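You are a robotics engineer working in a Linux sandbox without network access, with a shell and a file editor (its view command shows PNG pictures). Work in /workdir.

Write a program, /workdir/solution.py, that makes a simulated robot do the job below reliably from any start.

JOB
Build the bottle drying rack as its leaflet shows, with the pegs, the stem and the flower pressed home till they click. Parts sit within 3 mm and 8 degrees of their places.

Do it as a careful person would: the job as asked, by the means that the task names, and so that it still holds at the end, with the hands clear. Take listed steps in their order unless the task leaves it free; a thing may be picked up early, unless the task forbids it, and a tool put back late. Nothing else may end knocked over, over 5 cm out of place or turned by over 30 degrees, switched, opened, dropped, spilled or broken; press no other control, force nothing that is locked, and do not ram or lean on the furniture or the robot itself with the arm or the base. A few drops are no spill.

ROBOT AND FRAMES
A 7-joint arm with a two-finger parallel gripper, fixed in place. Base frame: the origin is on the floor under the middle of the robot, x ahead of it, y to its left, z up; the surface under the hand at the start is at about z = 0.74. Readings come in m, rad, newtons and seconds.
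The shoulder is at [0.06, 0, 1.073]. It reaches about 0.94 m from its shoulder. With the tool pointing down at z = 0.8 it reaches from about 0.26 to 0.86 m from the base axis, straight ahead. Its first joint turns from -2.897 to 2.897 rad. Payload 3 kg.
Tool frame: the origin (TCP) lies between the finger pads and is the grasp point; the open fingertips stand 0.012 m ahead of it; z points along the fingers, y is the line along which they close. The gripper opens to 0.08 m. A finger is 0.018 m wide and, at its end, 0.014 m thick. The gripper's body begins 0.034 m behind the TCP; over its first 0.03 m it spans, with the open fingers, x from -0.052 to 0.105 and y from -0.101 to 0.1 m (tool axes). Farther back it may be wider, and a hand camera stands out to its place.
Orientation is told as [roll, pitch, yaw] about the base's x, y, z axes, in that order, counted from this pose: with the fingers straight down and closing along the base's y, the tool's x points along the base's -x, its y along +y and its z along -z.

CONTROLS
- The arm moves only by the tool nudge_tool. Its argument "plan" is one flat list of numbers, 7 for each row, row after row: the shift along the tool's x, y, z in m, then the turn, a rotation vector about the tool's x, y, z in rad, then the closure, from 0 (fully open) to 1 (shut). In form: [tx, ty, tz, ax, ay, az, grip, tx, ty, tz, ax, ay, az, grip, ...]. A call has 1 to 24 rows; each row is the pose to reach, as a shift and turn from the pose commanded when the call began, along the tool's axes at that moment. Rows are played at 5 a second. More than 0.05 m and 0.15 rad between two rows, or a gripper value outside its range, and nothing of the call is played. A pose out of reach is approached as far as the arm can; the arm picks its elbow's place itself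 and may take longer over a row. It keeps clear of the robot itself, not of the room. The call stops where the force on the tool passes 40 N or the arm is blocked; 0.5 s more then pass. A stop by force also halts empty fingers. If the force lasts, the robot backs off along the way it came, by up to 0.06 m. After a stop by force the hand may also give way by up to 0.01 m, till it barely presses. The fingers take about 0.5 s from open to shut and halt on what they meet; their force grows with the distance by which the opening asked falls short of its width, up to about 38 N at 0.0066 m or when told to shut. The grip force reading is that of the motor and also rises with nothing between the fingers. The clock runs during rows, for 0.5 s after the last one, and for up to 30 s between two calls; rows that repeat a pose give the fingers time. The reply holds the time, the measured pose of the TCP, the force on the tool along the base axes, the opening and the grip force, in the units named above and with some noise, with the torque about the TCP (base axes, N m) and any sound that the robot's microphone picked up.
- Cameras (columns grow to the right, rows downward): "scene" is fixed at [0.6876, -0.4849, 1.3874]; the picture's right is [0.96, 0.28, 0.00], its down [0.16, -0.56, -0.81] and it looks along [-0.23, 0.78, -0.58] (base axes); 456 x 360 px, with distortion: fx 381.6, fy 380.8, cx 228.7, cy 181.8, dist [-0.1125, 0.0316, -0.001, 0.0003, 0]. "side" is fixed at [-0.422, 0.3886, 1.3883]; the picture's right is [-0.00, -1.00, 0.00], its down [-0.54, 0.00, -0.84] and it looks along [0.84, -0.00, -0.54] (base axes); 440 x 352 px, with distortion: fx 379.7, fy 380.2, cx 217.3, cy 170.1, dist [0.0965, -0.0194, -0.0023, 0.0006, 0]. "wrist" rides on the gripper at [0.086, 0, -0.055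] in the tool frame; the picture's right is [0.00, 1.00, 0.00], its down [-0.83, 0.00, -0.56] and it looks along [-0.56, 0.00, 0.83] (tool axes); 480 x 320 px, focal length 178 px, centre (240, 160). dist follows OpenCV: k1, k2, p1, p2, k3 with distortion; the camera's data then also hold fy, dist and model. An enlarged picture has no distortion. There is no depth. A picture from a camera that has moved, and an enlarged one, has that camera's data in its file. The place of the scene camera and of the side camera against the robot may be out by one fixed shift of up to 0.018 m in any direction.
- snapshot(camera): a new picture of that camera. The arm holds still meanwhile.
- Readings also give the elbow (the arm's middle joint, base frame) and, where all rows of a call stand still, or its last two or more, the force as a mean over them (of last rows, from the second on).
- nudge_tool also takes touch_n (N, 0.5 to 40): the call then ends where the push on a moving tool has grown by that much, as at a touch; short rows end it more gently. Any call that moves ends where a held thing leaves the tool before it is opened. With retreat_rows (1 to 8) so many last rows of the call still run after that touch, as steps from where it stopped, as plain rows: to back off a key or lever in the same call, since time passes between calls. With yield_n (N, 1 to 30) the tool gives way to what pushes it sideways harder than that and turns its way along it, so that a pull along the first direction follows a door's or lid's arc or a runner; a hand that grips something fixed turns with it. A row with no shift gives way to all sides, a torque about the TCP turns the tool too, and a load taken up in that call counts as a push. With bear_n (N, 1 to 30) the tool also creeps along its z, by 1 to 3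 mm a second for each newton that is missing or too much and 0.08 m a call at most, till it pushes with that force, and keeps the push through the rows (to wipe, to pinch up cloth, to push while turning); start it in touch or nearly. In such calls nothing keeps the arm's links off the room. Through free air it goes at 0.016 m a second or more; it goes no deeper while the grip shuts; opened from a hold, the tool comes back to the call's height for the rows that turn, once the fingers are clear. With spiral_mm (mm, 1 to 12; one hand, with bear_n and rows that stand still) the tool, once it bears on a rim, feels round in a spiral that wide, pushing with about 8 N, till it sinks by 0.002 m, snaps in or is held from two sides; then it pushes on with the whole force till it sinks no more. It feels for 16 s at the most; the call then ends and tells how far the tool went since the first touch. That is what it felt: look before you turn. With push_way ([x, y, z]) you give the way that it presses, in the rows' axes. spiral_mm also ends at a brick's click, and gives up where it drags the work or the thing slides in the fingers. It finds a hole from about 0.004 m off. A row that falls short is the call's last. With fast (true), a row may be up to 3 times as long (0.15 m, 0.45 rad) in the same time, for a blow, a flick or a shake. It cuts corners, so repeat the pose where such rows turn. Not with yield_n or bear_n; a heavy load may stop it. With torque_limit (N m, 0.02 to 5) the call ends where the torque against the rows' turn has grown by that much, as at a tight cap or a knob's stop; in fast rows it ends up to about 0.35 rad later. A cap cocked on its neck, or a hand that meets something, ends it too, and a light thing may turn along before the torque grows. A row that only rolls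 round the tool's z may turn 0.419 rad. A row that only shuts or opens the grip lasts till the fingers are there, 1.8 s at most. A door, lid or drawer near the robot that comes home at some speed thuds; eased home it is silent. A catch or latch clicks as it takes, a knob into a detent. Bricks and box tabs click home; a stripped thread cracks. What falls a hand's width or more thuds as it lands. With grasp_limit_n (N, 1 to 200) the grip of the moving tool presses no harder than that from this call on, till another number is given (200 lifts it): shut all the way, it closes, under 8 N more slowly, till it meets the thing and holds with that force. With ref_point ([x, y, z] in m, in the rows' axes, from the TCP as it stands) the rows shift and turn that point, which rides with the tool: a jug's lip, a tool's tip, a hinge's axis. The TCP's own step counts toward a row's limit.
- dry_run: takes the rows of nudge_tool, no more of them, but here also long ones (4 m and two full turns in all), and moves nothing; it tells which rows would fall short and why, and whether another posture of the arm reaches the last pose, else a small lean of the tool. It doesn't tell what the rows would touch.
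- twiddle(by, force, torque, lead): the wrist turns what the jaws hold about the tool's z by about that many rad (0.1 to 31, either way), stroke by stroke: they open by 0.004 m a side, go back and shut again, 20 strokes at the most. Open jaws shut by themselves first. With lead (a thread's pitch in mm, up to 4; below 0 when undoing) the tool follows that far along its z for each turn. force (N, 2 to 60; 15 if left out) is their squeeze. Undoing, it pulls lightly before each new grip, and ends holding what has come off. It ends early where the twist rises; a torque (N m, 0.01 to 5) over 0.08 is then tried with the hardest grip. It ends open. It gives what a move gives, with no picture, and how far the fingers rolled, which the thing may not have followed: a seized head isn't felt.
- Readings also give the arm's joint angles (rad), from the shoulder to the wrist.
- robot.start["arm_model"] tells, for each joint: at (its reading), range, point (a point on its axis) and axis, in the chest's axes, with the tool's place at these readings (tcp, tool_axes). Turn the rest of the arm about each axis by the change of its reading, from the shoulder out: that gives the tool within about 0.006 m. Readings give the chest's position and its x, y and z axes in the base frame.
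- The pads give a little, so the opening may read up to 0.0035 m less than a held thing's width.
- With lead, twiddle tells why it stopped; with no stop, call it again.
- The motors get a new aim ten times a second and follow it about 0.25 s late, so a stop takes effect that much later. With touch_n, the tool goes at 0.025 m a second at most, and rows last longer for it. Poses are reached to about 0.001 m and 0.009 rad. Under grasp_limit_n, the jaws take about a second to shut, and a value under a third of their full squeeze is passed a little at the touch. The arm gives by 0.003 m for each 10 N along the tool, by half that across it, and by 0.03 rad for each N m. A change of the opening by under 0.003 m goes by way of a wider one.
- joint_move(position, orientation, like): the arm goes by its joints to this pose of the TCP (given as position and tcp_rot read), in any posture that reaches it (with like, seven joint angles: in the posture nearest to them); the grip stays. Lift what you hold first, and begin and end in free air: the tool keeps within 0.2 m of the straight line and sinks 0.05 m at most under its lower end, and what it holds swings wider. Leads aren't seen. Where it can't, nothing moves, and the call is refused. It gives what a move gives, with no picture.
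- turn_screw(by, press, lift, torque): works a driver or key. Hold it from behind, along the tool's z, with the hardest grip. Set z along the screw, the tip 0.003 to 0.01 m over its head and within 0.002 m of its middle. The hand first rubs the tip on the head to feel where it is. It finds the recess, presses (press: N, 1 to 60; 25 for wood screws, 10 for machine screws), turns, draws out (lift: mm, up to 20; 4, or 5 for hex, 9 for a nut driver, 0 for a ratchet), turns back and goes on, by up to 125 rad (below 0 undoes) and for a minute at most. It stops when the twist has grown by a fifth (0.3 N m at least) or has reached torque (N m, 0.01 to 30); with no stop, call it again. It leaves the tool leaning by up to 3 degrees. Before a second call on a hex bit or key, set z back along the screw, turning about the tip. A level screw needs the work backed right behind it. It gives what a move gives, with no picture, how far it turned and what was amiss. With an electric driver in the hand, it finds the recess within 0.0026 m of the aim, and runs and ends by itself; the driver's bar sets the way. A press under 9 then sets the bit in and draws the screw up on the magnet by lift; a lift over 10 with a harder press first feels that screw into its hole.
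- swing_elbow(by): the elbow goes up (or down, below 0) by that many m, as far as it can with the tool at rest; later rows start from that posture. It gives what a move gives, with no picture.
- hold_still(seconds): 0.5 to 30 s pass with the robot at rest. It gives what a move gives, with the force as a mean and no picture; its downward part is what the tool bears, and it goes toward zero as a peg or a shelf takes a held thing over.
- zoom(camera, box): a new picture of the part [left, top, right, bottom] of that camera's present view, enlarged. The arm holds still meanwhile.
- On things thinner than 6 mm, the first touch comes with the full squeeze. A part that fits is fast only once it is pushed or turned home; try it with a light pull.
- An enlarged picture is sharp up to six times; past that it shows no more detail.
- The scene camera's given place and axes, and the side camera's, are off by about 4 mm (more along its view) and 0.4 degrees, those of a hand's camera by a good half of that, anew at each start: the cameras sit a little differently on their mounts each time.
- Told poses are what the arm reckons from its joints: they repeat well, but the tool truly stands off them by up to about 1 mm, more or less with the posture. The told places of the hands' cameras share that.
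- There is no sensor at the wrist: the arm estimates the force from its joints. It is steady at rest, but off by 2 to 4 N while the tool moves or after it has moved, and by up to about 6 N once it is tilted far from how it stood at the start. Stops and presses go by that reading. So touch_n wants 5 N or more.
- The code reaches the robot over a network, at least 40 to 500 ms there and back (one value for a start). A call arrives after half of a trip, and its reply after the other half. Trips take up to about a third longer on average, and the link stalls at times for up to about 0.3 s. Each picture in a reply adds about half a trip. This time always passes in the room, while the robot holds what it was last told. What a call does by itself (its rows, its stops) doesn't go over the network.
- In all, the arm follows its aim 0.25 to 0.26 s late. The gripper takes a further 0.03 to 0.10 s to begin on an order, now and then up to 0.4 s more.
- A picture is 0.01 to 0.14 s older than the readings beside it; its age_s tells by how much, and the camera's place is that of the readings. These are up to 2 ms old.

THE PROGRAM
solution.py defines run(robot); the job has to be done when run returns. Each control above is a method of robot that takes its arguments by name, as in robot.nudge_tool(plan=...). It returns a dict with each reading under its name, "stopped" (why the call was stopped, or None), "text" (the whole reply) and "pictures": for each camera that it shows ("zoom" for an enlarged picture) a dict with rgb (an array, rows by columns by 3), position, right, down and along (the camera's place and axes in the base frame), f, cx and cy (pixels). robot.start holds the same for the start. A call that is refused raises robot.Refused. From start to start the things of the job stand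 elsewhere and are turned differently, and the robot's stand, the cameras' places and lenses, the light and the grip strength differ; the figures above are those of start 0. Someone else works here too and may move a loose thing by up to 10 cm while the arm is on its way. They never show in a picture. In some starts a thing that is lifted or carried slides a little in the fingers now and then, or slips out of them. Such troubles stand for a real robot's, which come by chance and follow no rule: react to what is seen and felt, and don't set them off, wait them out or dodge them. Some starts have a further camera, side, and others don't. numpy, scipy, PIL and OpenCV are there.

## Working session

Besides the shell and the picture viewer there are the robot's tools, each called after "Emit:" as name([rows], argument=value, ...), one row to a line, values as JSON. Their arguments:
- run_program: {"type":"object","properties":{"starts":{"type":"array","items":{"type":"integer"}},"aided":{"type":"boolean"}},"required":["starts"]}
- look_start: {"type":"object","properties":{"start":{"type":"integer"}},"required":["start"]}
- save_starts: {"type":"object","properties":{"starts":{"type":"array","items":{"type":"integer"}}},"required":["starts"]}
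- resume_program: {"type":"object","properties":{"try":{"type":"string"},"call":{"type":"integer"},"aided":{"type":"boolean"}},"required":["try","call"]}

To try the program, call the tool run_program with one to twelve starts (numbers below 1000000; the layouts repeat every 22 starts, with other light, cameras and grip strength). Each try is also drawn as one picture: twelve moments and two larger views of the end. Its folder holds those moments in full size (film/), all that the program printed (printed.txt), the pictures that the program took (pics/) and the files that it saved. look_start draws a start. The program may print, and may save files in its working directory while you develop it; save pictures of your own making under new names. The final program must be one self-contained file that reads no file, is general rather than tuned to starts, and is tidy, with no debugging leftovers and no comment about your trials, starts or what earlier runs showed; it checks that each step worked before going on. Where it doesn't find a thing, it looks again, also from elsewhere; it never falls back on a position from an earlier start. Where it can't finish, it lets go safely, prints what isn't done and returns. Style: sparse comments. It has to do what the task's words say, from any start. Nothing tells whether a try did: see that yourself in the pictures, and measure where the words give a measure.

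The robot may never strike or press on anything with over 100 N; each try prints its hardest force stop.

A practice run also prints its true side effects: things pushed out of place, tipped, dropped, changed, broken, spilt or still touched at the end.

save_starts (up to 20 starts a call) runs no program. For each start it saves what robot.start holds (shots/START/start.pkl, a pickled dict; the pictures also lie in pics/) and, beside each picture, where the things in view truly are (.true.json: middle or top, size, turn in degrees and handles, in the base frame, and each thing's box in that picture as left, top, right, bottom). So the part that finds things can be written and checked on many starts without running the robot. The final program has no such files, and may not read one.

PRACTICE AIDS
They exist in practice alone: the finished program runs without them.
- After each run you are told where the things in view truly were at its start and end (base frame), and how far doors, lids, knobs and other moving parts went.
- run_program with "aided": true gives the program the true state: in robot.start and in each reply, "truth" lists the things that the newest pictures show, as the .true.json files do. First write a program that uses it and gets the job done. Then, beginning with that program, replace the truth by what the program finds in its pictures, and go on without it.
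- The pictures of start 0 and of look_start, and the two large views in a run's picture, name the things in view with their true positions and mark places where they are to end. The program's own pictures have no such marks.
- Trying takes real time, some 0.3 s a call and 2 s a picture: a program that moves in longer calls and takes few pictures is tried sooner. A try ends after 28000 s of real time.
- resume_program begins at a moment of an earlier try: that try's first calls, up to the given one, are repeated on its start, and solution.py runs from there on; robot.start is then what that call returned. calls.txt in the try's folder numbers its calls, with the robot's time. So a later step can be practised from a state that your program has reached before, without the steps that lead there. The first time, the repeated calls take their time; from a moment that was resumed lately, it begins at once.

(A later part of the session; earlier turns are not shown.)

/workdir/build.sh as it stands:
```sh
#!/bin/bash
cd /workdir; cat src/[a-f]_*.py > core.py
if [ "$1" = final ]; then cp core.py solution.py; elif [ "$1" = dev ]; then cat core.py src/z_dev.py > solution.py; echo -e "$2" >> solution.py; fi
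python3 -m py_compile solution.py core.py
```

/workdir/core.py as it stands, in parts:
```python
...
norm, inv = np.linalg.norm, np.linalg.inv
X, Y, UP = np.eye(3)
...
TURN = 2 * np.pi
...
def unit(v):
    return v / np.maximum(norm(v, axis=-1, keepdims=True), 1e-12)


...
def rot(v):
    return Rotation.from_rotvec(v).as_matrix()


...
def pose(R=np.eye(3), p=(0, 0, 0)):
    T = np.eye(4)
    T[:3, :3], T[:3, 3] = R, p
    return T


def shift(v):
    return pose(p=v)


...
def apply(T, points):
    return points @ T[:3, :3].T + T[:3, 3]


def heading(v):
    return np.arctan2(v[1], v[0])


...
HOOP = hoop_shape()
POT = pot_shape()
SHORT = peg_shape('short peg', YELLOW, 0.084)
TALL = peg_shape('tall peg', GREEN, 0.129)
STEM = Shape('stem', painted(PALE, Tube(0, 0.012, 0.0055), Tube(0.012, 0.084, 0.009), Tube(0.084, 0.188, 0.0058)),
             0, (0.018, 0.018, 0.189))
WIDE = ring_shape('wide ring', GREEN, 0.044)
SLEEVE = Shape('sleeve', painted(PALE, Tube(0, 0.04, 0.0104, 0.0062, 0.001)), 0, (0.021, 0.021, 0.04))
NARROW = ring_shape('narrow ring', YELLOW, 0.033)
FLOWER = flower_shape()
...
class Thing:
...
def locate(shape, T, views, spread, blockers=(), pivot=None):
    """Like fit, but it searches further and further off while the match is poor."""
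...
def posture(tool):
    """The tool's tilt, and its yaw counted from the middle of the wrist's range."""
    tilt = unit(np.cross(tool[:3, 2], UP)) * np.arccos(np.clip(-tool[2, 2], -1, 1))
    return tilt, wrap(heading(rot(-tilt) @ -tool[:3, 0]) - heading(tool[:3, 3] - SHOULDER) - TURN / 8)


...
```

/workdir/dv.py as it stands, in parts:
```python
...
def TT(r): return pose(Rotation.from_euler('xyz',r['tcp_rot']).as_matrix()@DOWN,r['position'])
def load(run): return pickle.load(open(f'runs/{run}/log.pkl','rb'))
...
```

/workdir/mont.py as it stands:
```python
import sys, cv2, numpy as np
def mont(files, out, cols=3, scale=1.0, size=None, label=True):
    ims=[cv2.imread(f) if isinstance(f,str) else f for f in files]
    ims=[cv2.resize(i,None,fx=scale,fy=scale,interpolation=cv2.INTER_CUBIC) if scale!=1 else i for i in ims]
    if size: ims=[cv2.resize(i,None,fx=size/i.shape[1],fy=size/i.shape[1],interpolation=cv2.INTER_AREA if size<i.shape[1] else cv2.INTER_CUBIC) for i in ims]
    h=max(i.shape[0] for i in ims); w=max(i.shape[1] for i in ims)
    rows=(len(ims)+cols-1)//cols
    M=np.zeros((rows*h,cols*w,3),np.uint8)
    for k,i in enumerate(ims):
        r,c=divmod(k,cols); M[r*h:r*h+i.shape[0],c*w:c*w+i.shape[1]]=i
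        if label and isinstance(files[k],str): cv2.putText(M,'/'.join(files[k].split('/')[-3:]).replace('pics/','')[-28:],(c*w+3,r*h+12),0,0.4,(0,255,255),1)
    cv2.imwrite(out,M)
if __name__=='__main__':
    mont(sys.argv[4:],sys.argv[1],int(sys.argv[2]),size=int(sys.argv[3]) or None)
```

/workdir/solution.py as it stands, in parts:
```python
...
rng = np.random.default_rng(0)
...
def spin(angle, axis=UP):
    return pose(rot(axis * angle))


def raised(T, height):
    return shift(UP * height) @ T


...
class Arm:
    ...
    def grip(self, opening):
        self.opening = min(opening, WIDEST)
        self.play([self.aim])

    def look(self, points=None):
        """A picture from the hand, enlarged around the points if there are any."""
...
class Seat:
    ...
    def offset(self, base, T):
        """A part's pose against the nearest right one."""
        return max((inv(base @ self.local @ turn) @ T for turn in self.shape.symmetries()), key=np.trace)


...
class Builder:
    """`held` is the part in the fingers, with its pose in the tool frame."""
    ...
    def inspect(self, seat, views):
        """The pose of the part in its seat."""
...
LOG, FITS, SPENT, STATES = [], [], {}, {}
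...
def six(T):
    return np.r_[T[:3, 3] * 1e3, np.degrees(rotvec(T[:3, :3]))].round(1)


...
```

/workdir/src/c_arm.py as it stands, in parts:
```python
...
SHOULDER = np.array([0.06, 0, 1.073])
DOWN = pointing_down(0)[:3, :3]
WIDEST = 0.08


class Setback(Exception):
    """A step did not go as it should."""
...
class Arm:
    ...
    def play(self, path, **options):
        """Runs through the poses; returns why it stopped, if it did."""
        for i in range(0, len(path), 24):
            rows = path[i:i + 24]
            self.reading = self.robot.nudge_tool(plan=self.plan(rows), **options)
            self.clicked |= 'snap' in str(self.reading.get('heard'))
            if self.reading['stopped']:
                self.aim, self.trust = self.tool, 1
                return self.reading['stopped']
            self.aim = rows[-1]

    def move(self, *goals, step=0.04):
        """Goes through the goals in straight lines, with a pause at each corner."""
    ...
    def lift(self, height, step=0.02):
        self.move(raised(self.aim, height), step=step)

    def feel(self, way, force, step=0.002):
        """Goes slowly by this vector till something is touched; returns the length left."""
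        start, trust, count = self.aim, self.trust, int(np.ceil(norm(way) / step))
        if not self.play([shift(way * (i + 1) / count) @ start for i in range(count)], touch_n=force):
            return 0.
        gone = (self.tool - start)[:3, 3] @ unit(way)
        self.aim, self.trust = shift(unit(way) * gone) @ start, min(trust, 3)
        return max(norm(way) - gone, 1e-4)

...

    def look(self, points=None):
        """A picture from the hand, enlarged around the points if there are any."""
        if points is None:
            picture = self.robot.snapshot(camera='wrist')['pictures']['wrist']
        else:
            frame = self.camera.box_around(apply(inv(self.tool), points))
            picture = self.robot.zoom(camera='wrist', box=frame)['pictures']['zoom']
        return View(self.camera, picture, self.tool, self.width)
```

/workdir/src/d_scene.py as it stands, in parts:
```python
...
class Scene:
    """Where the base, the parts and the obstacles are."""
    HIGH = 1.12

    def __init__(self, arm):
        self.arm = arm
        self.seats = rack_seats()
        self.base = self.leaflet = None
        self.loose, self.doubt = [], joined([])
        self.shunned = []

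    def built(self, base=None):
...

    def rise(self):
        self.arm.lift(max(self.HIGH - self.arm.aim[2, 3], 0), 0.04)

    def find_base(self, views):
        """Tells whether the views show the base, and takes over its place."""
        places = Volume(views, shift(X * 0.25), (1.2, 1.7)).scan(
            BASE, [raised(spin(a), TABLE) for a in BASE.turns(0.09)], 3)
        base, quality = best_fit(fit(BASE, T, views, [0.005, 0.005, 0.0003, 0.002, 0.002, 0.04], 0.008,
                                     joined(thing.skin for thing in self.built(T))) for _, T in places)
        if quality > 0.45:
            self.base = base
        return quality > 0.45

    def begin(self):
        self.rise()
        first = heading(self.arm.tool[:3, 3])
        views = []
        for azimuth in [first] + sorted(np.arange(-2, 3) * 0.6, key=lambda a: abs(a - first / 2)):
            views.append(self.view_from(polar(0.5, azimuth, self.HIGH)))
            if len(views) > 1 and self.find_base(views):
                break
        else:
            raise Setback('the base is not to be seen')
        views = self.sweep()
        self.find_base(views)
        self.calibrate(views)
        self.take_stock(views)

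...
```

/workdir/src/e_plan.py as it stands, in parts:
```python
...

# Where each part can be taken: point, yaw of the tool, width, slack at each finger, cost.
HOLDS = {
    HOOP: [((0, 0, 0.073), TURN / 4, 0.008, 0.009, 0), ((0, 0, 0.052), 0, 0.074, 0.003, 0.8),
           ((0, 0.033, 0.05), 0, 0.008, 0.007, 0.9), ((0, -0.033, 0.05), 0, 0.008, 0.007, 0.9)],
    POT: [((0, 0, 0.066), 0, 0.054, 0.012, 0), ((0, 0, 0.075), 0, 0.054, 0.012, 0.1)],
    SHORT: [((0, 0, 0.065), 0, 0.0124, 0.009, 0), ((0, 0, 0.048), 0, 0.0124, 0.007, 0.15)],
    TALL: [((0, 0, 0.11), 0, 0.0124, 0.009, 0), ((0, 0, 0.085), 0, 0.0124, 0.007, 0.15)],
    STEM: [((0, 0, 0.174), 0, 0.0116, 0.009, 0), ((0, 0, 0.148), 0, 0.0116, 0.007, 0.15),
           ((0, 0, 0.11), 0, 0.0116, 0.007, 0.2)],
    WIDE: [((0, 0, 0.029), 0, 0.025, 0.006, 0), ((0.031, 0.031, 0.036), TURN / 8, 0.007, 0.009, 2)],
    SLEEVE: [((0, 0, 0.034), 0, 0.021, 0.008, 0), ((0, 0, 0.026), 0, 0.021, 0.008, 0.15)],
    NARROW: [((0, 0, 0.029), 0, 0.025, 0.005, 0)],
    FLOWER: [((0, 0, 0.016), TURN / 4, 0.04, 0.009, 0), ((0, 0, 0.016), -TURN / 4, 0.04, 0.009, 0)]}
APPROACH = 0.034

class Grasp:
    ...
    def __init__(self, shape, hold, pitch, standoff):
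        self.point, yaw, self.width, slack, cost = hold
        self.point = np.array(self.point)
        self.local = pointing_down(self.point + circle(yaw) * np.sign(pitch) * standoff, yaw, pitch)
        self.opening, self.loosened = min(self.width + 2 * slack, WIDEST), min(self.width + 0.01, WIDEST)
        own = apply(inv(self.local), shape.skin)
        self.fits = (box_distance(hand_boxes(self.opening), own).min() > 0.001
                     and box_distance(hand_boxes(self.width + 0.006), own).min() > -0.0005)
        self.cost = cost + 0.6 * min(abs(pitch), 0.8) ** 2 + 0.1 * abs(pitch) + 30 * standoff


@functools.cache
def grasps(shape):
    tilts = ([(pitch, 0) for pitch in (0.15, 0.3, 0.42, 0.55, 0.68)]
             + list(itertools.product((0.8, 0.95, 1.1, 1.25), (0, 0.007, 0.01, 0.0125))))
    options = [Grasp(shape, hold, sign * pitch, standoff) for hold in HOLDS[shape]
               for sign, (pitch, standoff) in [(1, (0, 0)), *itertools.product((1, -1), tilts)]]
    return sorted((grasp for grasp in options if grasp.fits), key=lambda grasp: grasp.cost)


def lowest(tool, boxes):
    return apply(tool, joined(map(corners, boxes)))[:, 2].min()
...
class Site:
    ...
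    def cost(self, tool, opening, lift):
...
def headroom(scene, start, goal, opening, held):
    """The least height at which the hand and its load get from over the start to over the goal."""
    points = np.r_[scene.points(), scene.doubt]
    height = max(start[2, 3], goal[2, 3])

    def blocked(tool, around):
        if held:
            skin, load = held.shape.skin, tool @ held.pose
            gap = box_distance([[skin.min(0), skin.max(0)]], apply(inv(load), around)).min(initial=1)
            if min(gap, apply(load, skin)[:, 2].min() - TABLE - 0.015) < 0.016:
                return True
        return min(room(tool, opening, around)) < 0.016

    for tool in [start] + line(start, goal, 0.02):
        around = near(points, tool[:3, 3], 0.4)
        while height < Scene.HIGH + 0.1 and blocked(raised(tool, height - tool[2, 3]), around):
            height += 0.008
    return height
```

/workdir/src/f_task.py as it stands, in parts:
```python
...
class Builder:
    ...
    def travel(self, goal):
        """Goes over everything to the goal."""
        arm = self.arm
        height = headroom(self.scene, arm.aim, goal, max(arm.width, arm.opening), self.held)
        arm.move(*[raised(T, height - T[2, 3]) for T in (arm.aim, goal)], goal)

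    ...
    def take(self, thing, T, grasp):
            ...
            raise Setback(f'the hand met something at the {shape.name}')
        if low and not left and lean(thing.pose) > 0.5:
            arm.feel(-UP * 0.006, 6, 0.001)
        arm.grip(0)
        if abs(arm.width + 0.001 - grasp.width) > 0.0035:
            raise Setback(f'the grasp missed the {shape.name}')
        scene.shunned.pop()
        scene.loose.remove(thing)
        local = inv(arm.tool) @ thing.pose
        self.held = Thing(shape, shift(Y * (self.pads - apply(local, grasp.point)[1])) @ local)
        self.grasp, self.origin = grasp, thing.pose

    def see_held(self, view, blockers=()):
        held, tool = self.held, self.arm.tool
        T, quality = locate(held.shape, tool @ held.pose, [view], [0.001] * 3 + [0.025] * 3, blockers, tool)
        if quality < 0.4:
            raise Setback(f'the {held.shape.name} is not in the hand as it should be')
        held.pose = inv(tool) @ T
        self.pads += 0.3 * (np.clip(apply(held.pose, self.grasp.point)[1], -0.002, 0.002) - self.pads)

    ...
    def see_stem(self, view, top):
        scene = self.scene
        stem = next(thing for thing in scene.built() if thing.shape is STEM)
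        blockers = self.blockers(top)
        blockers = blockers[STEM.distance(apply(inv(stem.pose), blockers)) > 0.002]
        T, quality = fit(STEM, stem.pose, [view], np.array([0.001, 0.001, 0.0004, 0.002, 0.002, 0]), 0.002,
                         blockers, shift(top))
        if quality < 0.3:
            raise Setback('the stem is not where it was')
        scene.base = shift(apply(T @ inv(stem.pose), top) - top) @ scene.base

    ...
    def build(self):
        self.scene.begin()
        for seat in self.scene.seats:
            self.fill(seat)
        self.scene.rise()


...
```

View /workdir/v/a.png

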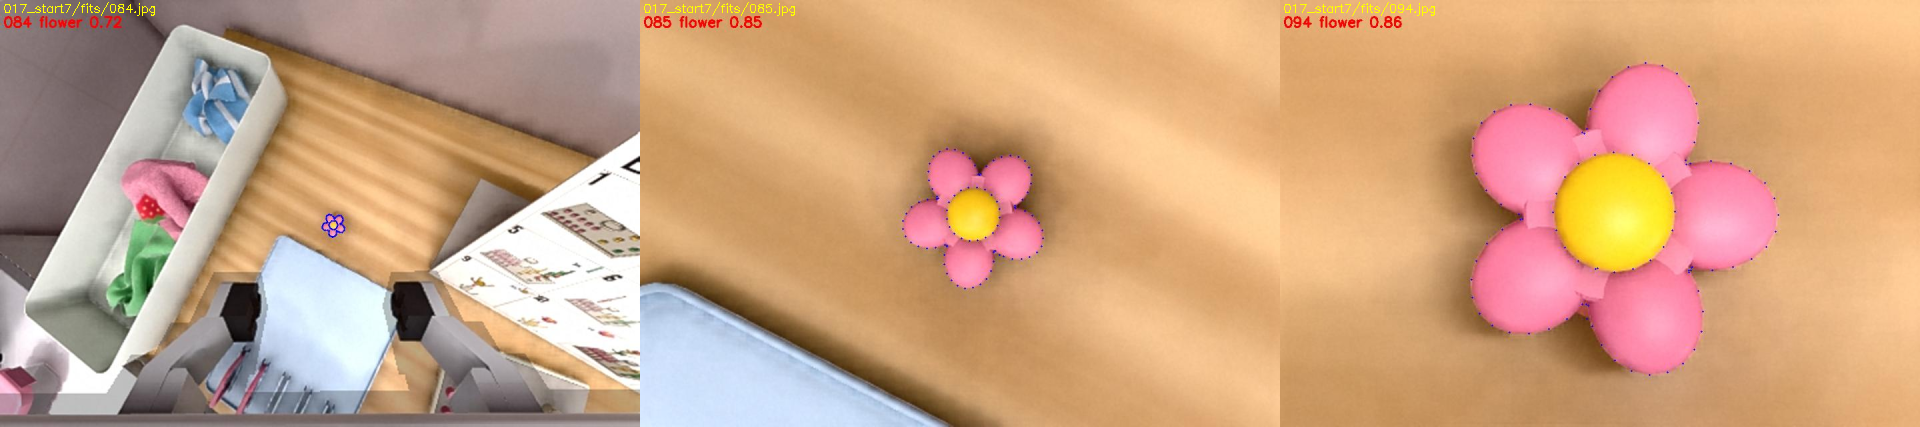

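```bash
cd /workdir && cat > /tmp/q.py <<'E'
import sys; sys.path.insert(0,'/workdir')
from dv import *
L=load('017_start7')
print(L[0][2].keys()); print(L[245][2].keys())
import pprint; pprint.pprint(L[0][2]['arm_model'],width=200)
prev=None
for i,(n,k,r) in enumerate(L[:345]):
    if 'joint angles' in r or 'joint_angles' in r:
        q=np.array(r.get('joint angles',r.get('joint_angles')))
        if prev is None or abs(q-prev).max()>.5 or 'out of reach' in r['text']:
            T=TT(r); print(i,q,np.round(T[:3,3],2),'yaw %.2f tilt %.2f'%(posture(T)[1],norm(posture(T)[0])),'OUT' if 'out of reach' in r['text'] else '')
            prev=q
E
python3 /tmp/q.py
```

```text
dict_keys(['stopped', 'text', 't', 'position', 'tcp_rot', 'ft_force', 'wrist_torque', 'grip_width', 'grip_force', 'joint angles', 'elbow', 'chest position', 'chest axes', 'truth', 'pictures', 'arm_model'])
dict_keys(['stopped', 'text', 't', 'position', 'tcp_rot', 'ft_force', 'wrist_torque', 'grip_width', 'grip_force', 'joint angles', 'elbow', 'out of reach, approached as far as the arm can', "joints allow a turn about the tool's z of", 'chest position', 'chest axes', 'truth', 'pictures'])
{'at': [1.2706, -0.08674, 0.2892, 2.13925, 0.02758, 1.08525, 1.54601],
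 'axis': [[0.0, 0.0, 1.0], [-0.9553, 0.2958, 0.0], [-0.0256, -0.0828, 0.9962], [-0.9996, 0.0122, -0.0247], [0.0223, 0.8844, -0.4662], [-0.9997, 0.0251, -0.0002], [0.0003, 0.0006, -1.0]],
 'point': [[0.06, 0.0, 0.0], [0.06, 0.0, 0.0], [0.0519, -0.0262, 0.3148], [0.0527, 0.056, 0.3217], [0.0599, 0.4341, 0.2156], [0.0599, 0.4341, 0.2156], [0.0622, 0.5222, 0.1086]],
 'range': [[-2.86234, 2.86234], [-1.72788, 1.72788], [-2.86234, 2.86234], [0.10472, 3.03687], [-2.86234, 2.86234], [-0.57596, 3.12414], [-3.64774, 2.07694]],
 'slides': [False, False, False, False, False, False, False],
 'tcp': [0.0622, 0.5222, 0.0086],
 'tool_axes': [[-1.0, 0.0002, -0.0003], [0.0002, 1.0, 0.0006], [0.0003, 0.0006, -1.0]]}
0 [ 1.271 -0.087  0.29   2.14   0.028  1.086  1.546] [0.06 0.52 1.08] yaw -2.35 tilt 0.00 
2 [ 1.283 -0.066  0.274  1.983  0.038  1.422  0.089] [0.06 0.5  1.12] yaw -0.90 tilt 0.20 
6 [ 0.506 -0.279 -0.541  2.166 -0.126  1.417  0.106] [ 0.5  -0.04  1.12] yaw -0.78 tilt 0.20 
12 [ 1.133 -0.131  0.049  2.059  0.026  1.412  0.093] [0.24 0.44 1.12] yaw -0.90 tilt 0.20 
16 [ 1.279  0.731  0.133  0.885 -0.066  1.728  0.11 ] [0.21 0.69 1.1 ] yaw -0.87 tilt 0.20 
20 [ 0.658  0.529 -0.168  1.218  0.089  1.6   -0.002] [0.63 0.35 1.1 ] yaw -0.83 tilt 0.20 
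24 [ 0.824  0.103 -0.124  1.861  0.023  1.196  1.496] [0.51 0.38 1.1 ] yaw -2.30 tilt 0.02 
28 [ 0.716  0.264  0.044  2.051 -0.016  0.826  0.072] [0.49 0.4  0.95] yaw -0.85 tilt 0.00 
30 [ 0.565  0.271  0.199  2.051 -0.077  0.827 -1.454] [0.49 0.4  0.95] yaw 0.72 tilt 0.00 
32 [ 0.358  0.288  0.415  2.049 -0.155  0.833 -2.971] [0.49 0.4  0.95] yaw 2.29 tilt 0.00 
34 [ 0.682  0.456  0.082  1.62  -0.009  1.468 -0.552] [0.49 0.4  0.98] yaw -0.23 tilt 0.40 
35 [ 0.749  0.522 -0.002  1.499  0.028  1.621  0.052] [0.49 0.4  0.99] yaw -0.85 tilt 0.50 
37 [ 0.759  0.133  0.     2.183 -0.017  0.628  0.082] [0.49 0.4  0.99] yaw -0.85 tilt 0.20 
47 [ 0.621  0.379  0.262  2.089 -0.143  0.689 -1.318] [0.43 0.45 0.89] yaw 0.63 tilt 0.01 
58 [ 0.946  0.234  0.281  2.234 -0.042  0.668  0.26 ] [0.24 0.52 0.91] yaw -1.03 tilt 0.04 
67 [ 0.922  0.475 -0.082  1.918  0.051  0.745  1.431] [0.48 0.47 0.89] yaw -2.25 tilt 0.01 
77 [ 1.049  0.279  0.305  2.183 -0.073  0.646  0.604] [0.18 0.56 0.91] yaw -1.35 tilt 0.06 
85 [ 0.646  0.412  0.34   1.927 -0.159  0.833 -0.983] [0.41 0.51 0.93] yaw 0.30 tilt 0.02 
86 [ 0.55   0.581  0.332  1.775 -0.239  0.831 -1.522] [0.5  0.49 0.89] yaw 0.88 tilt 0.00 
96 [ 0.412  0.543  0.054  1.445 -0.024  1.155 -0.312] [0.69 0.31 1.01] yaw -0.46 tilt 0.01 
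113 [ 0.909  0.925  0.257  1.367 -0.168  0.483 -0.131] [0.41 0.72 0.86] yaw -0.61 tilt 0.40 
121 [ 0.476  0.365  0.244  1.868  0.04   0.518 -0.286] [0.59 0.46 1.02] yaw -0.56 tilt 0.42 
131 [ 1.044  0.911  0.374  1.15  -0.335  1.136 -0.572] [0.28 0.73 0.91] yaw -0.06 tilt 0.01 
140 [ 0.623  0.525  0.152  1.456 -0.075  1.164  0.021] [0.58 0.48 1.02] yaw -0.76 tilt 0.01 
151 [ 1.316  0.757  0.098  1.25  -0.349  0.927  1.028] [0.24 0.77 0.98] yaw -1.60 tilt 0.32 
160 [ 0.705  0.375  0.175  1.796 -0.094  0.682  0.058] [0.51 0.53 1.02] yaw -0.78 tilt 0.30 
171 [ 0.44   0.623  0.613  1.724 -0.319  0.391 -1.791] [0.47 0.64 0.99] yaw 1.14 tilt 0.54 
172 [ 0.724  1.255  0.632  1.189 -0.935  0.159 -2.957] [0.37 0.79 0.84] yaw 2.60 tilt 0.78 
180 [ 0.379  0.86   0.867  1.48  -0.202  0.513 -2.002] [0.44 0.71 1.01] yaw 1.16 tilt 0.70 
181 [ 0.283  0.703  0.583  1.414  0.384  1.101 -0.234] [0.54 0.55 1.02] yaw -0.84 tilt 0.71 
182 [0.307 0.819 0.326 1.127 0.497 1.559 1.1  ] [0.6  0.45 1.01] yaw -2.10 tilt 0.80 
187 [ 0.497 -0.021  0.44   2.061  0.216  1.173  1.164] [0.35 0.45 1.08] yaw -2.11 tilt 0.20 
189 [ 0.457 -0.222  0.297  2.248  0.072  1.312  0.026] [0.37 0.31 1.08] yaw -0.87 tilt 0.20 
191 [ 0.408 -0.056  0.166  2.098 -0.185  1.199 -1.038] [0.51 0.25 1.08] yaw 0.39 tilt 0.20 
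193 [0.417 0.417 0.133 1.475 0.353 1.506 0.26 ] [0.57 0.38 1.08] yaw -1.22 tilt 0.47 
194 [0.433 0.799 0.12  1.114 0.62  1.613 1.042] [0.6  0.45 1.01] yaw -2.09 tilt 0.79 
199 [ 0.7   -0.019  0.239  2.059  0.213  1.173  1.161] [0.35 0.45 1.08] yaw -2.10 tilt 0.20 
201 [ 0.712 -0.215  0.052  2.25   0.028  1.304  0.07 ] [0.37 0.31 1.08] yaw -0.88 tilt 0.20 
203 [ 0.649 -0.056 -0.073  2.098 -0.195  1.196 -1.033] [0.51 0.25 1.08] yaw 0.39 tilt 0.20 
205 [ 0.599  0.422 -0.091  1.459  0.422  1.543  0.222] [0.56 0.38 1.08] yaw -1.22 tilt 0.47 
206 [ 0.576  0.813 -0.115  1.084  0.757  1.684  0.997] [0.6  0.45 1.01] yaw -2.09 tilt 0.79 
210 [ 0.665  0.616  0.176  1.442  0.665  1.03  -0.993] [0.51 0.6  1.01] yaw -0.25 tilt 0.68 
211 [ 0.759  0.775  0.473  1.389  0.192  0.445 -2.82 ] [0.41 0.75 1.01] yaw 1.76 tilt 0.72 
212 [ 0.92   1.388  0.489  0.958 -0.354  0.143 -3.416] [0.37 0.82 0.79] yaw 2.60 tilt 0.78 
218 [ 0.656  0.771  0.744  1.309 -0.426  0.48  -3.243] [0.37 0.79 1.12] yaw 2.61 tilt 0.78 
219 [-0.058 -0.171  0.815  2.159  0.623  0.901 -2.391] [0.42 0.43 1.12] yaw 1.16 tilt 0.45 
220 [-0.593 -0.391  0.628  2.239  0.354  1.407 -0.794] [0.48 0.08 1.12] yaw -0.29 tilt 0.20 
221 [-0.84  -0.304  0.677  2.159  0.164  1.428 -0.164] [ 0.5  -0.04  1.12] yaw -0.77 tilt 0.20 
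227 [-0.215 -0.463  1.21   2.037  0.398  1.504 -0.236] [0.24 0.44 1.12] yaw -0.89 tilt 0.20 
231 [-1.344 -0.929  2.119  0.845  0.717  1.852 -0.171] [0.21 0.69 1.1 ] yaw -0.87 tilt 0.20 
235 [-1.906 -0.866  1.915  1.175  0.738  1.773 -0.321] [0.63 0.34 1.1 ] yaw -0.83 tilt 0.20 
239 [-1.627 -0.389  2.004  1.756  0.693  1.246 -1.749] [0.58 0.36 1.1 ] yaw 0.53 tilt 0.30 
240 [-1.555 -0.494  2.473  1.602  0.904  0.716 -3.344] [0.43 0.67 1.1 ] yaw 1.98 tilt 0.63 
241 [-1.766 -0.604  2.854  1.396  0.691  0.531 -3.644] [0.39 0.76 1.1 ] yaw 2.40 tilt 0.73 OUT
243 [-1.752 -0.621  2.852  1.414  0.698  0.496 -3.646] [0.38 0.76 1.08] yaw 2.39 tilt 0.73 OUT
245 [-1.735 -0.651  2.843  1.414  0.691  0.468 -3.643] [0.38 0.76 1.06] yaw 2.39 tilt 0.71 OUT
250 [-1.873 -0.901  2.618  0.473  0.682  1.152 -3.349] [0.4  0.78 1.28] yaw 2.42 tilt 0.71 OUT
251 [-1.489  0.408  2.419  1.965  0.038  1.169 -1.754] [0.39 0.4  1.28] yaw 1.01 tilt 0.44 
252 [-2.279  0.709  2.576  2.047 -0.127  1.869 -0.133] [0.38 0.03 1.28] yaw -0.32 tilt 0.28 
253 [-2.365  0.693  2.438  1.937 -0.344  2.037  0.466] [ 0.38 -0.11  1.28] yaw -0.76 tilt 0.30 
257 [-1.698  0.489  2.517  1.997 -0.148  1.798  0.412] [0.36 0.23 1.24] yaw -0.96 tilt 0.28 
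261 [-0.934  0.239  2.471  1.854 -0.03   1.684  0.295] [0.1  0.45 1.22] yaw -1.00 tilt 0.24 
263 [-1.574 -0.756  2.351  0.789  0.548  1.977 -0.059] [0.29 0.63 1.18] yaw -0.91 tilt 0.24 
267 [-1.988 -0.599  2.033  1.319  0.483  1.772 -0.236] [0.63 0.24 1.15] yaw -0.84 tilt 0.24 
271 [-1.693 -0.024  2.103  1.885  0.358  1.246 -1.484] [0.56 0.28 1.14] yaw 0.48 tilt 0.32 
272 [-1.562 -0.323  2.459  1.695  0.768  0.782 -3.159] [0.43 0.62 1.15] yaw 1.88 tilt 0.62 
273 [-1.77  -0.571  2.85   1.34   0.632  0.599 -3.636] [0.38 0.76 1.15] yaw 2.45 tilt 0.74 OUT
275 [-1.752 -0.592  2.848  1.379  0.649  0.543 -3.651] [0.38 0.76 1.12] yaw 2.44 tilt 0.74 OUT
282 [-1.848 -0.881  2.613  0.492  0.684  1.145 -3.398] [0.39 0.78 1.29] yaw 2.46 tilt 0.72 OUT
283 [-1.244  0.208  2.117  1.751  0.138  1.236 -1.815] [0.44 0.44 1.28] yaw 1.00 tilt 0.41 
284 [-1.976  0.384  2.34   1.791 -0.105  1.799 -0.175] [0.48 0.09 1.27] yaw -0.42 tilt 0.24 
291 [-1.272 -0.031  2.541  1.593  0.087  1.747  0.129] [0.19 0.5  1.23] yaw -0.95 tilt 0.24 
295 [-1.485 -0.89   2.513  0.394  0.557  2.129  0.042] [0.09 0.67 1.2 ] yaw -0.91 tilt 0.22 OUT
297 [-1.456 -0.785  1.958  0.993  0.702  1.958 -0.234] [0.36 0.58 1.18] yaw -0.86 tilt 0.22 
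301 [-2.244 -0.836  1.859  1.091  0.716  1.908 -0.38 ] [0.7  0.13 1.15] yaw -0.76 tilt 0.23 
303 [-1.573 -0.302  2.019  1.681  0.59   1.325 -1.723] [0.55 0.39 1.15] yaw 0.59 tilt 0.30 
304 [-1.478 -0.374  2.454  1.637  0.787  0.726 -3.362] [0.39 0.67 1.16] yaw 2.08 tilt 0.66 
305 [-1.721 -0.456  2.857  1.497  0.583  0.534 -3.639] [0.35 0.74 1.16] yaw 2.46 tilt 0.75 OUT
307 [-1.707 -0.482  2.855  1.522  0.6    0.494 -3.648] [0.35 0.75 1.13] yaw 2.45 tilt 0.74 OUT
309 [-1.693 -0.518  2.848  1.524  0.6    0.463 -3.643] [0.34 0.75 1.11] yaw 2.44 tilt 0.72 OUT
314 [-1.826 -0.829  2.59   0.443  0.661  1.237 -3.365] [0.36 0.76 1.34] yaw 2.46 tilt 0.72 OUT
315 [-1.48   0.351  2.423  1.784  0.058  1.314 -1.765] [0.39 0.4  1.33] yaw 1.03 tilt 0.42 
316 [-2.201  0.518  2.531  1.792 -0.112  1.936 -0.206] [0.43 0.04 1.32] yaw -0.32 tilt 0.24 
321 [-1.595  0.332  2.505  1.792 -0.112  1.85   0.307] [0.36 0.29 1.27] yaw -0.93 tilt 0.25 
325 [-0.829  0.079  2.445  1.66   0.021  1.752  0.206] [0.04 0.49 1.24] yaw -0.98 tilt 0.22 
327 [-1.593 -0.876  2.417  0.417  0.607  2.147  0.019] [0.19 0.66 1.21] yaw -0.91 tilt 0.22 OUT
329 [-1.63  -0.651  2.166  1.042  0.515  1.901 -0.161] [0.43 0.52 1.19] yaw -0.87 tilt 0.22 
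333 [-2.33  -0.665  1.993  1.21   0.522  1.822 -0.314] [0.69 0.05 1.16] yaw -0.77 tilt 0.22 
335 [-1.405  0.044  2.035  1.909  0.082  1.038 -1.192] [0.54 0.36 1.17] yaw 0.35 tilt 0.24 
336 [-1.377 -0.424  2.442  1.602  0.038  0.569 -2.353] [0.37 0.7  1.17] yaw 1.60 tilt 0.68 
337 [-1.414 -0.995  2.522  1.475  0.021  0.131 -2.419] [0.33 0.78 0.9 ] yaw 1.91 tilt 0.79 
```

```bash
cd /workdir && grep -l "left the tool" runs/*/detail.txt runs/*/printed.txt 2>/dev/null; cat > /tmp/q.py <<'E'
import sys,glob,os; sys.path.insert(0,'/workdir')
from dv import *
for d in sorted(glob.glob('runs/*/log.pkl')):
    L=pickle.load(open(d,'rb'))
    try:
        print(d,len(L),sum(1 for n,k,r in L if n=='nudge_tool' and len(k['plan'])==7 and k['plan'][-1]==1),[(i,r['t'],str(r.get('stopped'))[-40:],r.get('heard')) for i,(n,k,r) in enumerate(L) if 'left the tool' in str(r.get('stopped')) or 'thud' in str(r.get('heard'))])
    except Exception as e: print(d,e)
E
python3 /tmp/q.py; grep -h "stem q" runs/017_start*/detail.txt | cut -c1-130
```

```text
runs/017_start4/detail.txt
runs/017_start4/printed.txt
runs/005_start1/log.pkl 25 0 []
runs/007_start1/log.pkl 108 0 []
runs/008_start1/log.pkl 48 0 []
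runs/009_start1/log.pkl 56 2 []
runs/010_start1/log.pkl 50 2 []
runs/011_start1/log.pkl 53 3 []
runs/012_start1/log.pkl 35 0 []
runs/015_start1/log.pkl 183 6 []
runs/016_start1/log.pkl 332 34 []
runs/016_start2/log.pkl 54 1 []
runs/016_start4/log.pkl 310 33 []
runs/016_start7/log.pkl 197 10 []
runs/017_start4/log.pkl 441 28 [(199, 291.6, 'e commanded pose is now the measured one', 'thud')]
runs/017_start7/log.pkl 376 18 []
#156      fit060 stem q 0.70 reach 0.003 d(tool) [-0.1  0.7 -0.7] mm rot [-0.2 -0.5  0. ] deg z 0.7474
#158      fit061 stem q 0.72 reach 0.003 d(tool) [ 2.  -0.6 -2.7] mm rot [ 0.  -0.2  0. ] deg z 0.7501
#158      fit062 stem q 0.69 reach 0.003 d(tool) [ 0.1  0.1 -0.7] mm rot [-0.  -0.2  0. ] deg z 0.7507
#164      fit064 stem q 0.68 reach 0.003 d(tool) [-0.  -0.6  0.4] mm rot [ 0.3  0.2 -0. ] deg z 0.8125
#166      fit066 stem q 0.71 reach 0.003 d(tool) [-0.1 -0.1  0. ] mm rot [-0.1  0.1 -0. ] deg z 0.7845
#184      fit072 stem q 0.68 reach 0.002 d(tool) [-0.6 -0.6 -0.1] mm rot [ 0. -0. -0.] deg z 0.7611
#98      fit033 stem q 0.75 reach 0.003 d(tool) [-0.3  0.  -0.5] mm rot [ 0.1 -0.1 -0. ] deg z 0.7466
#100      fit034 stem q 0.74 reach 0.003 d(tool) [ 1.7  0.1 -2.5] mm rot [-0.1 -0.3 -0. ] deg z 0.7491
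#100      fit035 stem q 0.73 reach 0.003 d(tool) [ 0.1 -0.  -0.4] mm rot [ 0.  -0.1 -0. ] deg z 0.7495
#106      fit037 stem q 0.68 reach 0.003 d(tool) [0.5 1.6 0.4] mm rot [-0.1  0.8  0. ] deg z 0.8115
#108      fit039 stem q 0.62 reach 0.003 d(tool) [-0.3 -0.6 -0.2] mm rot [ 0.4  0.2 -0. ] deg z 0.7851
#108      fit040 stem q 0.78 reach 0.007 d(tool) [-1.9 -0.7 -1.1] mm rot [ 0.3 -0.4  0.1] deg z 0.7861
#108      fit041 stem q 0.78 reach 0.003 d(tool) [-0.1  0.   0. ] mm rot [0. 0. 0.] deg z 0.7861
#124      fit047 stem q 0.72 reach 0.002 d(tool) [-0.5 -0.1 -0. ] mm rot [ 0.  0. -0.] deg z 0.7611
#144      fit055 stem q 0.71 reach 0.002 d(tool) [ 0.1 -0.2 -0.1] mm rot [ 0.1  0.  -0. ] deg z 0.7614
#164      fit063 stem q 0.72 reach 0.002 d(tool) [-0.1 -0.2 -0. ] mm rot [-0. -0.  0.] deg z 0.7613
#185      fit071 stem q 0.00 reach 0.002 d(tool) [ 0. -0.  0.] mm rot [ 0. -0. -0.] deg z 0.7612
#197      fit077 stem q 0.00 reach 0.002 d(tool) [ 0.  -0.1  0. ] mm rot [0. 0. 0.] deg z 0.7611
#209      fit083 stem q 0.00 reach 0.002 d(tool) [ 0. -0.  0.] mm rot [-0.  0.  0.] deg z 0.7611
```

```bash
cd /workdir && python3 - <<'E'
import re
p='src/c_arm.py'; s=open(p).read()
s=s.replace('''WIDEST = 0.08
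''','''WIDEST = 0.08
HIGH = 1.12
''')
s=s.replace('''            if self.reading['stopped']:
                self.aim, self.trust = self.tool, 1
                return self.reading['stopped']
            self.aim = rows[-1]
''','''            short = 'out of reach' in self.reading['text'] and norm((self.tool - rows[-1])[:3] * [1, 1, 1, 10]) > 0.02
            if self.reading['stopped'] or short:
                self.aim, self.trust = self.tool, 1
                return self.reading['stopped'] or 'the place is out of reach'
            self.aim = rows[-1]
''')
s=s.replace('''    def feel(self''','''    def rise(self):
        self.lift(max(HIGH - self.aim[2, 3], 0), 0.04)

    def unwind(self):
        """Turning the hand winds up the upper arm, which would end at its stop."""
        joints = self.reading['joint angles']
        if abs(joints[2]) > 1:
            self.rise()
            like = [heading(self.aim[:3, 3] - SHOULDER), joints[1] * np.cos(joints[2]), 0, joints[3], 0, joints[5],
                    -TURN / 8 - posture(self.aim)[1]]
            self.reading = self.robot.joint_move(position=self.reading['position'], like=[float(q) for q in like],
                                                 orientation=self.reading['tcp_rot'])
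            self.aim, self.trust = self.tool, 1

    def feel(self''')
open(p,'w').write(s)

p='src/d_scene.py'; s=open(p).read()
s=s.replace("    HIGH = 1.12\n","").replace("self.HIGH","HIGH")
s=s.replace('''    def rise(self):
        self.arm.lift(max(HIGH - self.arm.aim[2, 3], 0), 0.04)

''','').replace('self.rise()','self.arm.rise()')
s=s.replace('''points=None):
        self.arm.move(tool)
''','''points=None):
        self.arm.unwind()
        self.arm.move(tool)
''')
open(p,'w').write(s)

p='src/e_plan.py'; s=open(p).read()
s=s.replace('Scene.HIGH','HIGH')
s=s.replace('''# Where each part can be taken: point, yaw of the tool, width, slack at each finger, cost.''','''# Where each part can be taken: point, yaw of the tool, line that the pads touch, width, slack at each finger, cost.''')
a=s.index('HOLDS = {'); b=s.index('APPROACH =')
s=s[:a]+'''HOLDS = {
    HOOP: [((0, 0, 0.073), TURN / 4, Y, 0.008, 0.009, 0), ((0, 0, 0.052), 0, UP, 0.074, 0.003, 0.8),
           ((0, 0.033, 0.05), 0, UP, 0.008, 0.007, 0.9), ((0, -0.033, 0.05), 0, UP, 0.008, 0.007, 0.9)],
    POT: [((0, 0, 0.066), 0, UP, 0.054, 0.012, 0), ((0, 0, 0.075), 0, UP, 0.054, 0.012, 0.1)],
    SHORT: [((0, 0, 0.065), 0, UP, 0.0124, 0.009, 0), ((0, 0, 0.048), 0, UP, 0.0124, 0.007, 0.15)],
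    TALL: [((0, 0, 0.11), 0, UP, 0.0124, 0.009, 0), ((0, 0, 0.085), 0, UP, 0.0124, 0.007, 0.15)],
    STEM: [((0, 0, 0.174), 0, UP, 0.0116, 0.009, 0), ((0, 0, 0.148), 0, UP, 0.0116, 0.007, 0.15),
           ((0, 0, 0.11), 0, UP, 0.0116, 0.007, 0.2)],
    WIDE: [((0, 0, 0.029), 0, UP, 0.025, 0.006, 0), ((0.031, 0.031, 0.036), TURN / 8, UP, 0.007, 0.009, 2)],
    SLEEVE: [((0, 0, 0.034), 0, UP, 0.021, 0.008, 0), ((0, 0, 0.026), 0, UP, 0.021, 0.008, 0.15)],
    NARROW: [((0, 0, 0.029), 0, UP, 0.025, 0.005, 0)],
    FLOWER: [((0, 0, 0.016), side * TURN / 4, Y, 0.04, 0.009, 0) for side in (1, -1)]}
'''+s[b:]
s=s.replace('''        self.point, yaw, self.width, slack, cost = hold
        self.point = np.array(self.point)
''','''        point, yaw, self.along, self.width, slack, cost = hold
        self.point = np.array(point)
''')
s=s.replace('''0.1 * abs(pitch) + 30 * standoff
''','''0.1 * abs(pitch) + 30 * standoff

    def contact(self, T):
        """The frame in which the part at this pose is touched: x along the line of contact, y across the pads."""
        across = np.cross(self.local[:3, 1], self.along)
        return T @ pose(np.c_[self.along, self.local[:3, 1], -across], self.point)

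    def clamped(self, T, middle):
        """The part's pose in the tool frame once the pads have centred and squared it."""
        point, along = apply(T, self.point), T[:3, :3] @ self.along
        square = rot(np.cross(along, unit(along * [1, 0, 1])))
        return pose(square, [point[0], middle, point[2]]) @ shift(-point) @ T
''')
open(p,'w').write(s)

p='src/f_task.py'; s=open(p).read()
s=s.replace('''        local = inv(arm.tool) @ thing.pose
        self.held = Thing(shape, shift(Y * (self.pads - apply(local, grasp.point)[1])) @ local)
''','''        self.held = Thing(shape, grasp.clamped(inv(arm.tool) @ thing.pose, self.pads))
''')
s=s.replace('''        T, quality = locate(held.shape, tool @ held.pose, [view], [0.001] * 3 + [0.025] * 3, blockers, tool)
''','''        spread = [0.001, 0.0007, 0.001, 0.025, 0.025, 0.005]
        T, quality = locate(held.shape, tool @ held.pose, [view], spread, blockers, self.grasp.contact(tool @ held.pose))
''')
s=s.replace('''        arm = self.arm
        height = headroom(''','''        arm = self.arm
        arm.unwind()
        height = headroom(''')
s=s.replace("self.scene.rise()","self.arm.rise()")
s=s.replace('''        if quality < 0.4:
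            raise Setback('the base is not where it was')''','''        if 0 < quality < 0.4:
            raise Setback('the base is not where it was')''')
s=s.replace('''        if quality < 0.3:
            raise Setback('the stem is not where it was')''','''        if 0 < quality < 0.3:
            raise Setback('the stem is not where it was')''')
open(p,'w').write(s)
E
grep -n "STATE" runs/017_start4/detail.txt | head -12; python3 - <<'E'
import pickle
L=pickle.load(open('/workdir/runs/017_start4/log.pkl','rb'))
print(L[0][2]['truth'][0]); print([t['name'] for t in L[0][2]['truth']])
E
```

```text
10:#38 STATE pick hoop
15:#46 STATE install hoop
43:#78 STATE regroup leaflet
47:#85 STATE install hoop
72:#117 STATE pick hoop
77:#125 STATE install hoop
85:#135 STATE pick hoop
90:#143 STATE install hoop
100:#154 STATE pick stem
105:#162 STATE install stem
112:#170 STATE pick wide ring
117:#179 STATE install wide ring
{'name': 'drying rack base', 'centre': [0.508, -0.161, 0.756], 'size': [0.32, 0.2, 0.033], 'yaw': -86.0, 'tilt': 0, 'foot_top_z': [0.74, 0.773]}
['drying rack base', 'plate hoop', 'plate hoop', 'plate hoop', 'plate hoop', 'plate hoop', 'wide branch ring', 'narrow branch ring', 'spacer sleeve', 'spoon pot', 'short bottle peg', 'short bottle peg', 'short bottle peg', 'tall bottle peg', 'tall bottle peg', 'tall bottle peg']
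```

```bash
cd /workdir && mkdir -p exp && cat > exp/hoop1.py <<'E'
RESUME=('017_start4',38)
def let_go(self):
    arm, scene = self.arm, self.scene
    seat = scene.seats[0]
    if arm.push > 6:
        arm.lift((arm.push - 3) / 3000)
    home = arm.aim.copy(); bx = scene.base[:3, 0]
    self.held = None
    def tw(T, deg): return shift(T[:3, 3]) @ spin(np.radians(deg)) @ shift(-T[:3, 3]) @ T
    for n in range(36):
        v = n % 6
        at = arm.aim.copy(); tq = None
        if v == 1 or v == 4:
            arm.move(tw(at, 2.5 if v == 1 else 4)); tq = arm.reading['wrist_torque'][2]
        arm.grip(0.01)
        if v == 2:
            arm.move(tw(at, 9)); tq = arm.reading['wrist_torque'][2]; arm.move(at)
        if v == 3:
            arm.move(tw(at, 12)); tq = arm.reading['wrist_torque'][2]; arm.move(at)
        if v == 5:
            arm.move(shift(-bx * 0.006) @ at, shift(bx * 0.0029) @ at)
        arm.grip(0.026)
        arm.robot.hold_still(seconds=1.5)
        view = arm.look(apply(scene.base @ seat.local, seat.shape.skin))
        T = self.inspect(seat, [view])
        tr = [t for t in LOG[-1][2].get('truth', []) if 'hoop' in t['name'] and norm(np.array(t['centre'][:2]) - home[:2, 3]) < .015]
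        o = six(seat.offset(scene.base, T)) if T is not None else None
        print(n, 'v', v, 'x %.1f lean %.1f yaw %.1f' % (o[0], o[4], o[5]) if o is not None else None, tq, [(t['yaw'], t['tilt']) for t in tr])
        arm.move(home)
        arm.grip(0)
        off = shift(bx * rng.uniform(-.0004, .0004)) @ home
        arm.move(raised(home, 0.004), raised(off, 0.004), off, step=0.004)
    raise KeyError('done')
Builder.let_go = let_go
E
./build.sh dev "$(cat exp/hoop1.py)" && tail -5 solution.py
```

```text
        arm.grip(0)
        off = shift(bx * rng.uniform(-.0004, .0004)) @ home
        arm.move(raised(home, 0.004), raised(off, 0.004), off, step=0.004)
    raise KeyError('done')
Builder.let_go = let_go
```

Emit:
resume_program(try="017_start4", call=38, aided=true)

```text
start 4: the program ran to its end; ended at 1155 s after 771 calls; force stops 0; side effects: dr hoop2 is still touched; dr hoop3 is still touched; picture: runs/018_start4/film.png
truly, at the start (base frame, m): drying rack base middle [0.508, -0.161, 0.756], turned -86.0 degrees; plate hoop middle [0.371, 0.285, 0.782], turned -90.0 degrees; plate hoop middle [0.371, 0.24, 0.782], turned -90.0 degrees; plate hoop middle [0.371, 0.195, 0.782], turned -90.0 degrees; plate hoop middle [0.371, 0.15, 0.782], turned -90.0 degrees; plate hoop middle [0.37, 0.105, 0.782], turned -90.0 degrees; wide branch ring middle [0.697, 0.184, 0.757], turned 0.0 degrees; narrow branch ring middle [0.333, -0.168, 0.757], turned -3.0 degrees; spacer sleeve middle [0.513, 0.259, 0.764], turned -134.0 degrees; spoon pot middle [0.704, -0.487, 0.78], turned -110.0 degrees; short bottle peg middle [0.368, -0.405, 0.788], turned -90.0 degrees; short bottle peg middle [0.368, -0.565, 0.788], turned -90.0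 degrees; short bottle peg middle [0.468, -0.485, 0.788], turned -90.0 degrees; tall bottle peg middle [0.368, -0.485, 0.811], turned -90.0 degrees; tall bottle peg middle [0.468, -0.405, 0.811], turned -90.0 degrees; tall bottle peg middle [0.468, -0.565, 0.811], turned -90.0 degrees
truly, at the end (base frame, m): drying rack base middle [0.48, -0.167, 0.756], turned -93.0 degrees; plate hoop middle [0.371, 0.285, 0.782], turned -90.0 degrees; plate hoop middle [0.371, 0.24, 0.782], turned -90.0 degrees; plate hoop middle [0.434, -0.158, 0.808], turned 84.0 degrees; plate hoop middle [0.433, -0.146, 0.797], turned -93.0 degrees; plate hoop middle [0.375, -0.462, 0.748], turned -126.0 degrees; wide branch ring middle [0.697, 0.184, 0.757], turned 0.0 degrees; narrow branch ring middle [0.333, -0.168, 0.757], turned -3.0 degrees; spacer sleeve middle [0.513, 0.259, 0.764], turned -134.0 degrees; spoon pot middle [0.704, -0.487, 0.78], turned -110.0 degrees; short bottle peg middle [0.368, -0.405, 0.788], turned -90.0 degrees; short bottle peg middle [0.368, -0.565, 0.788], turned -90.0 degrees; short bottle peg middle [0.468, -0.485, 0.788], turned -90.0 degrees; tall bottle peg middle [0.37, -0.475, 0.811], turned -94.0 degrees; tall bottle peg middle [0.468, -0.405, 0.811], turned -90.0 degrees; tall bottle peg middle [0.468, -0.565, 0.811], turned -90.0 degrees
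10), (-92.0, 7)]
8 v 2 x 1.5 lean -9.7 yaw -0.3 -0.2 [(89.0, 10), (-92.0, 10)]
9 v 3 x 1.3 lean -9.5 yaw -0.3 -0.19 [(88.0, 10), (-92.0, 9)]
10 v 4 x 1.1 lean -7.7 yaw -0.3 -0.02 [(92.0, 10), (-92.0, 8)]
11 v 5 x 0.3 lean -3.7 yaw -0.4 None [(88.0, 10), (-92.0, 3)]
12 v 0 x 0.3 lean -6.2 yaw -0.3 None [(88.0, 10), (-92.0, 6)]
13 v 1 x 0.7 lean -8.2 yaw -0.3 0.0 [(91.0, 10), (-92.0, 8)]
14 v 2 x 0.9 lean -9.3 yaw -0.3 -0.08 [(88.0, 10), (-92.0, 9)]
15 v 3 x 0.7 lean -8.7 yaw -0.3 -0.16 [(89.0, 11), (-92.0, 8)]
16 v 4 x 1.0 lean -9.1 yaw -0.4 -0.01 [(92.0, 11), (-92.0, 9)]
17 v 5 x -0.5 lean -3.3 yaw -0.4 None [(89.0, 11), (-92.0, 3)]
18 v 0 x -0.3 lean -6.9 yaw -0.5 None [(88.0, 11), (-92.0, 7)]
19 v 1 x -0.2 lean -7.8 yaw -0.5 0.09 [(91.0, 11), (-92.0, 8)]
20 v 2 x 0.1 lean -8.9 yaw -0.5 -0.06 [(88.0, 11), (-92.0, 9)]
21 v 3 x -1.1 lean -2.5 yaw -1.4 -0.14 [(88.0, 10), (-93.0, 3)]
22 v 4 x -1.0 lean -1.7 yaw 0.7 -0.42 [(91.0, 11), (-91.0, 2)]
23 v 5 x -0.4 lean 0.0 yaw -1.7 None [(88.0, 11), (-93.0, 1)]
24 v 0 x -0.8 lean -1.6 yaw -0.6 None [(89.0, 11), (-93.0, 1)]
25 v 1 x -1.5 lean -1.1 yaw 0.7 -0.39 [(91.0, 11), (-91.0, 1)]
26 v 2 x -0.7 lean -6.8 yaw -0.6 -0.08 [(88.0, 11), (-93.0, 7)]
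27 v 3 x -0.4 lean -8.4 yaw -0.5 -0.17 [(88.0, 11), (-92.0, 8)]
28 v 4 x 0.2 lean -8.5 yaw -0.5 -0.07 [(92.0, 11), (-92.0, 8)]
29 v 5 x -1.0 lean -2.7 yaw -0.5 None [(89.0, 11), (-92.0, 3)]
30 v 0 x -0.8 lean -6.3 yaw -0.5 None [(89.0, 11), (-92.0, 6)]
31 v 1 x -0.6 lean -7.1 yaw -0.6 -0.01 [(91.0, 11), (-92.0, 7)]
32 v 2 x -0.5 lean -8.1 yaw -0.6 -0.07 [(88.0, 11), (-92.0, 8)]
33 v 3 x -0.7 lean -7.6 yaw -0.6 -0.08 [(84.0, 10), (-93.0, 8)]
34 v 4 x -0.2 lean -9.5 yaw -0.5 -0.05 [(87.0, 10), (-92.0, 9)]
35 v 5 x -2.6 lean -3.5 yaw -1.0 None [(84.0, 12), (-93.0, 4)]
lution.py", line 1531, in <lambda>
    b.fill = lambda seat: None if seat.filled or (ONLY and b.scene.seats.index(seat) not in ONLY) else fill(seat)
                                                                                                       ~~~~^^^^^^
  File "solution.py", line 1377, in fill
    self.install(seat)
    ~~~~~~~~~~~~^^^^^^
  File "solution.py", line 1505, in outer
    return inner(self, *a)
  File "solution.py", line 1280, in install
    return self.let_go()
           ~~~~~~~~~~~^^
  File "solution.py", line 1570, in let_go
    raise KeyError('done')
KeyError: 'done'

calls 772 real 1587 s sim 1155.4 {'nudge_tool': 1108, 'snapshot': 64, 'zoom': 72, 'hold_still': 153, 'joint_move': 7}
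```

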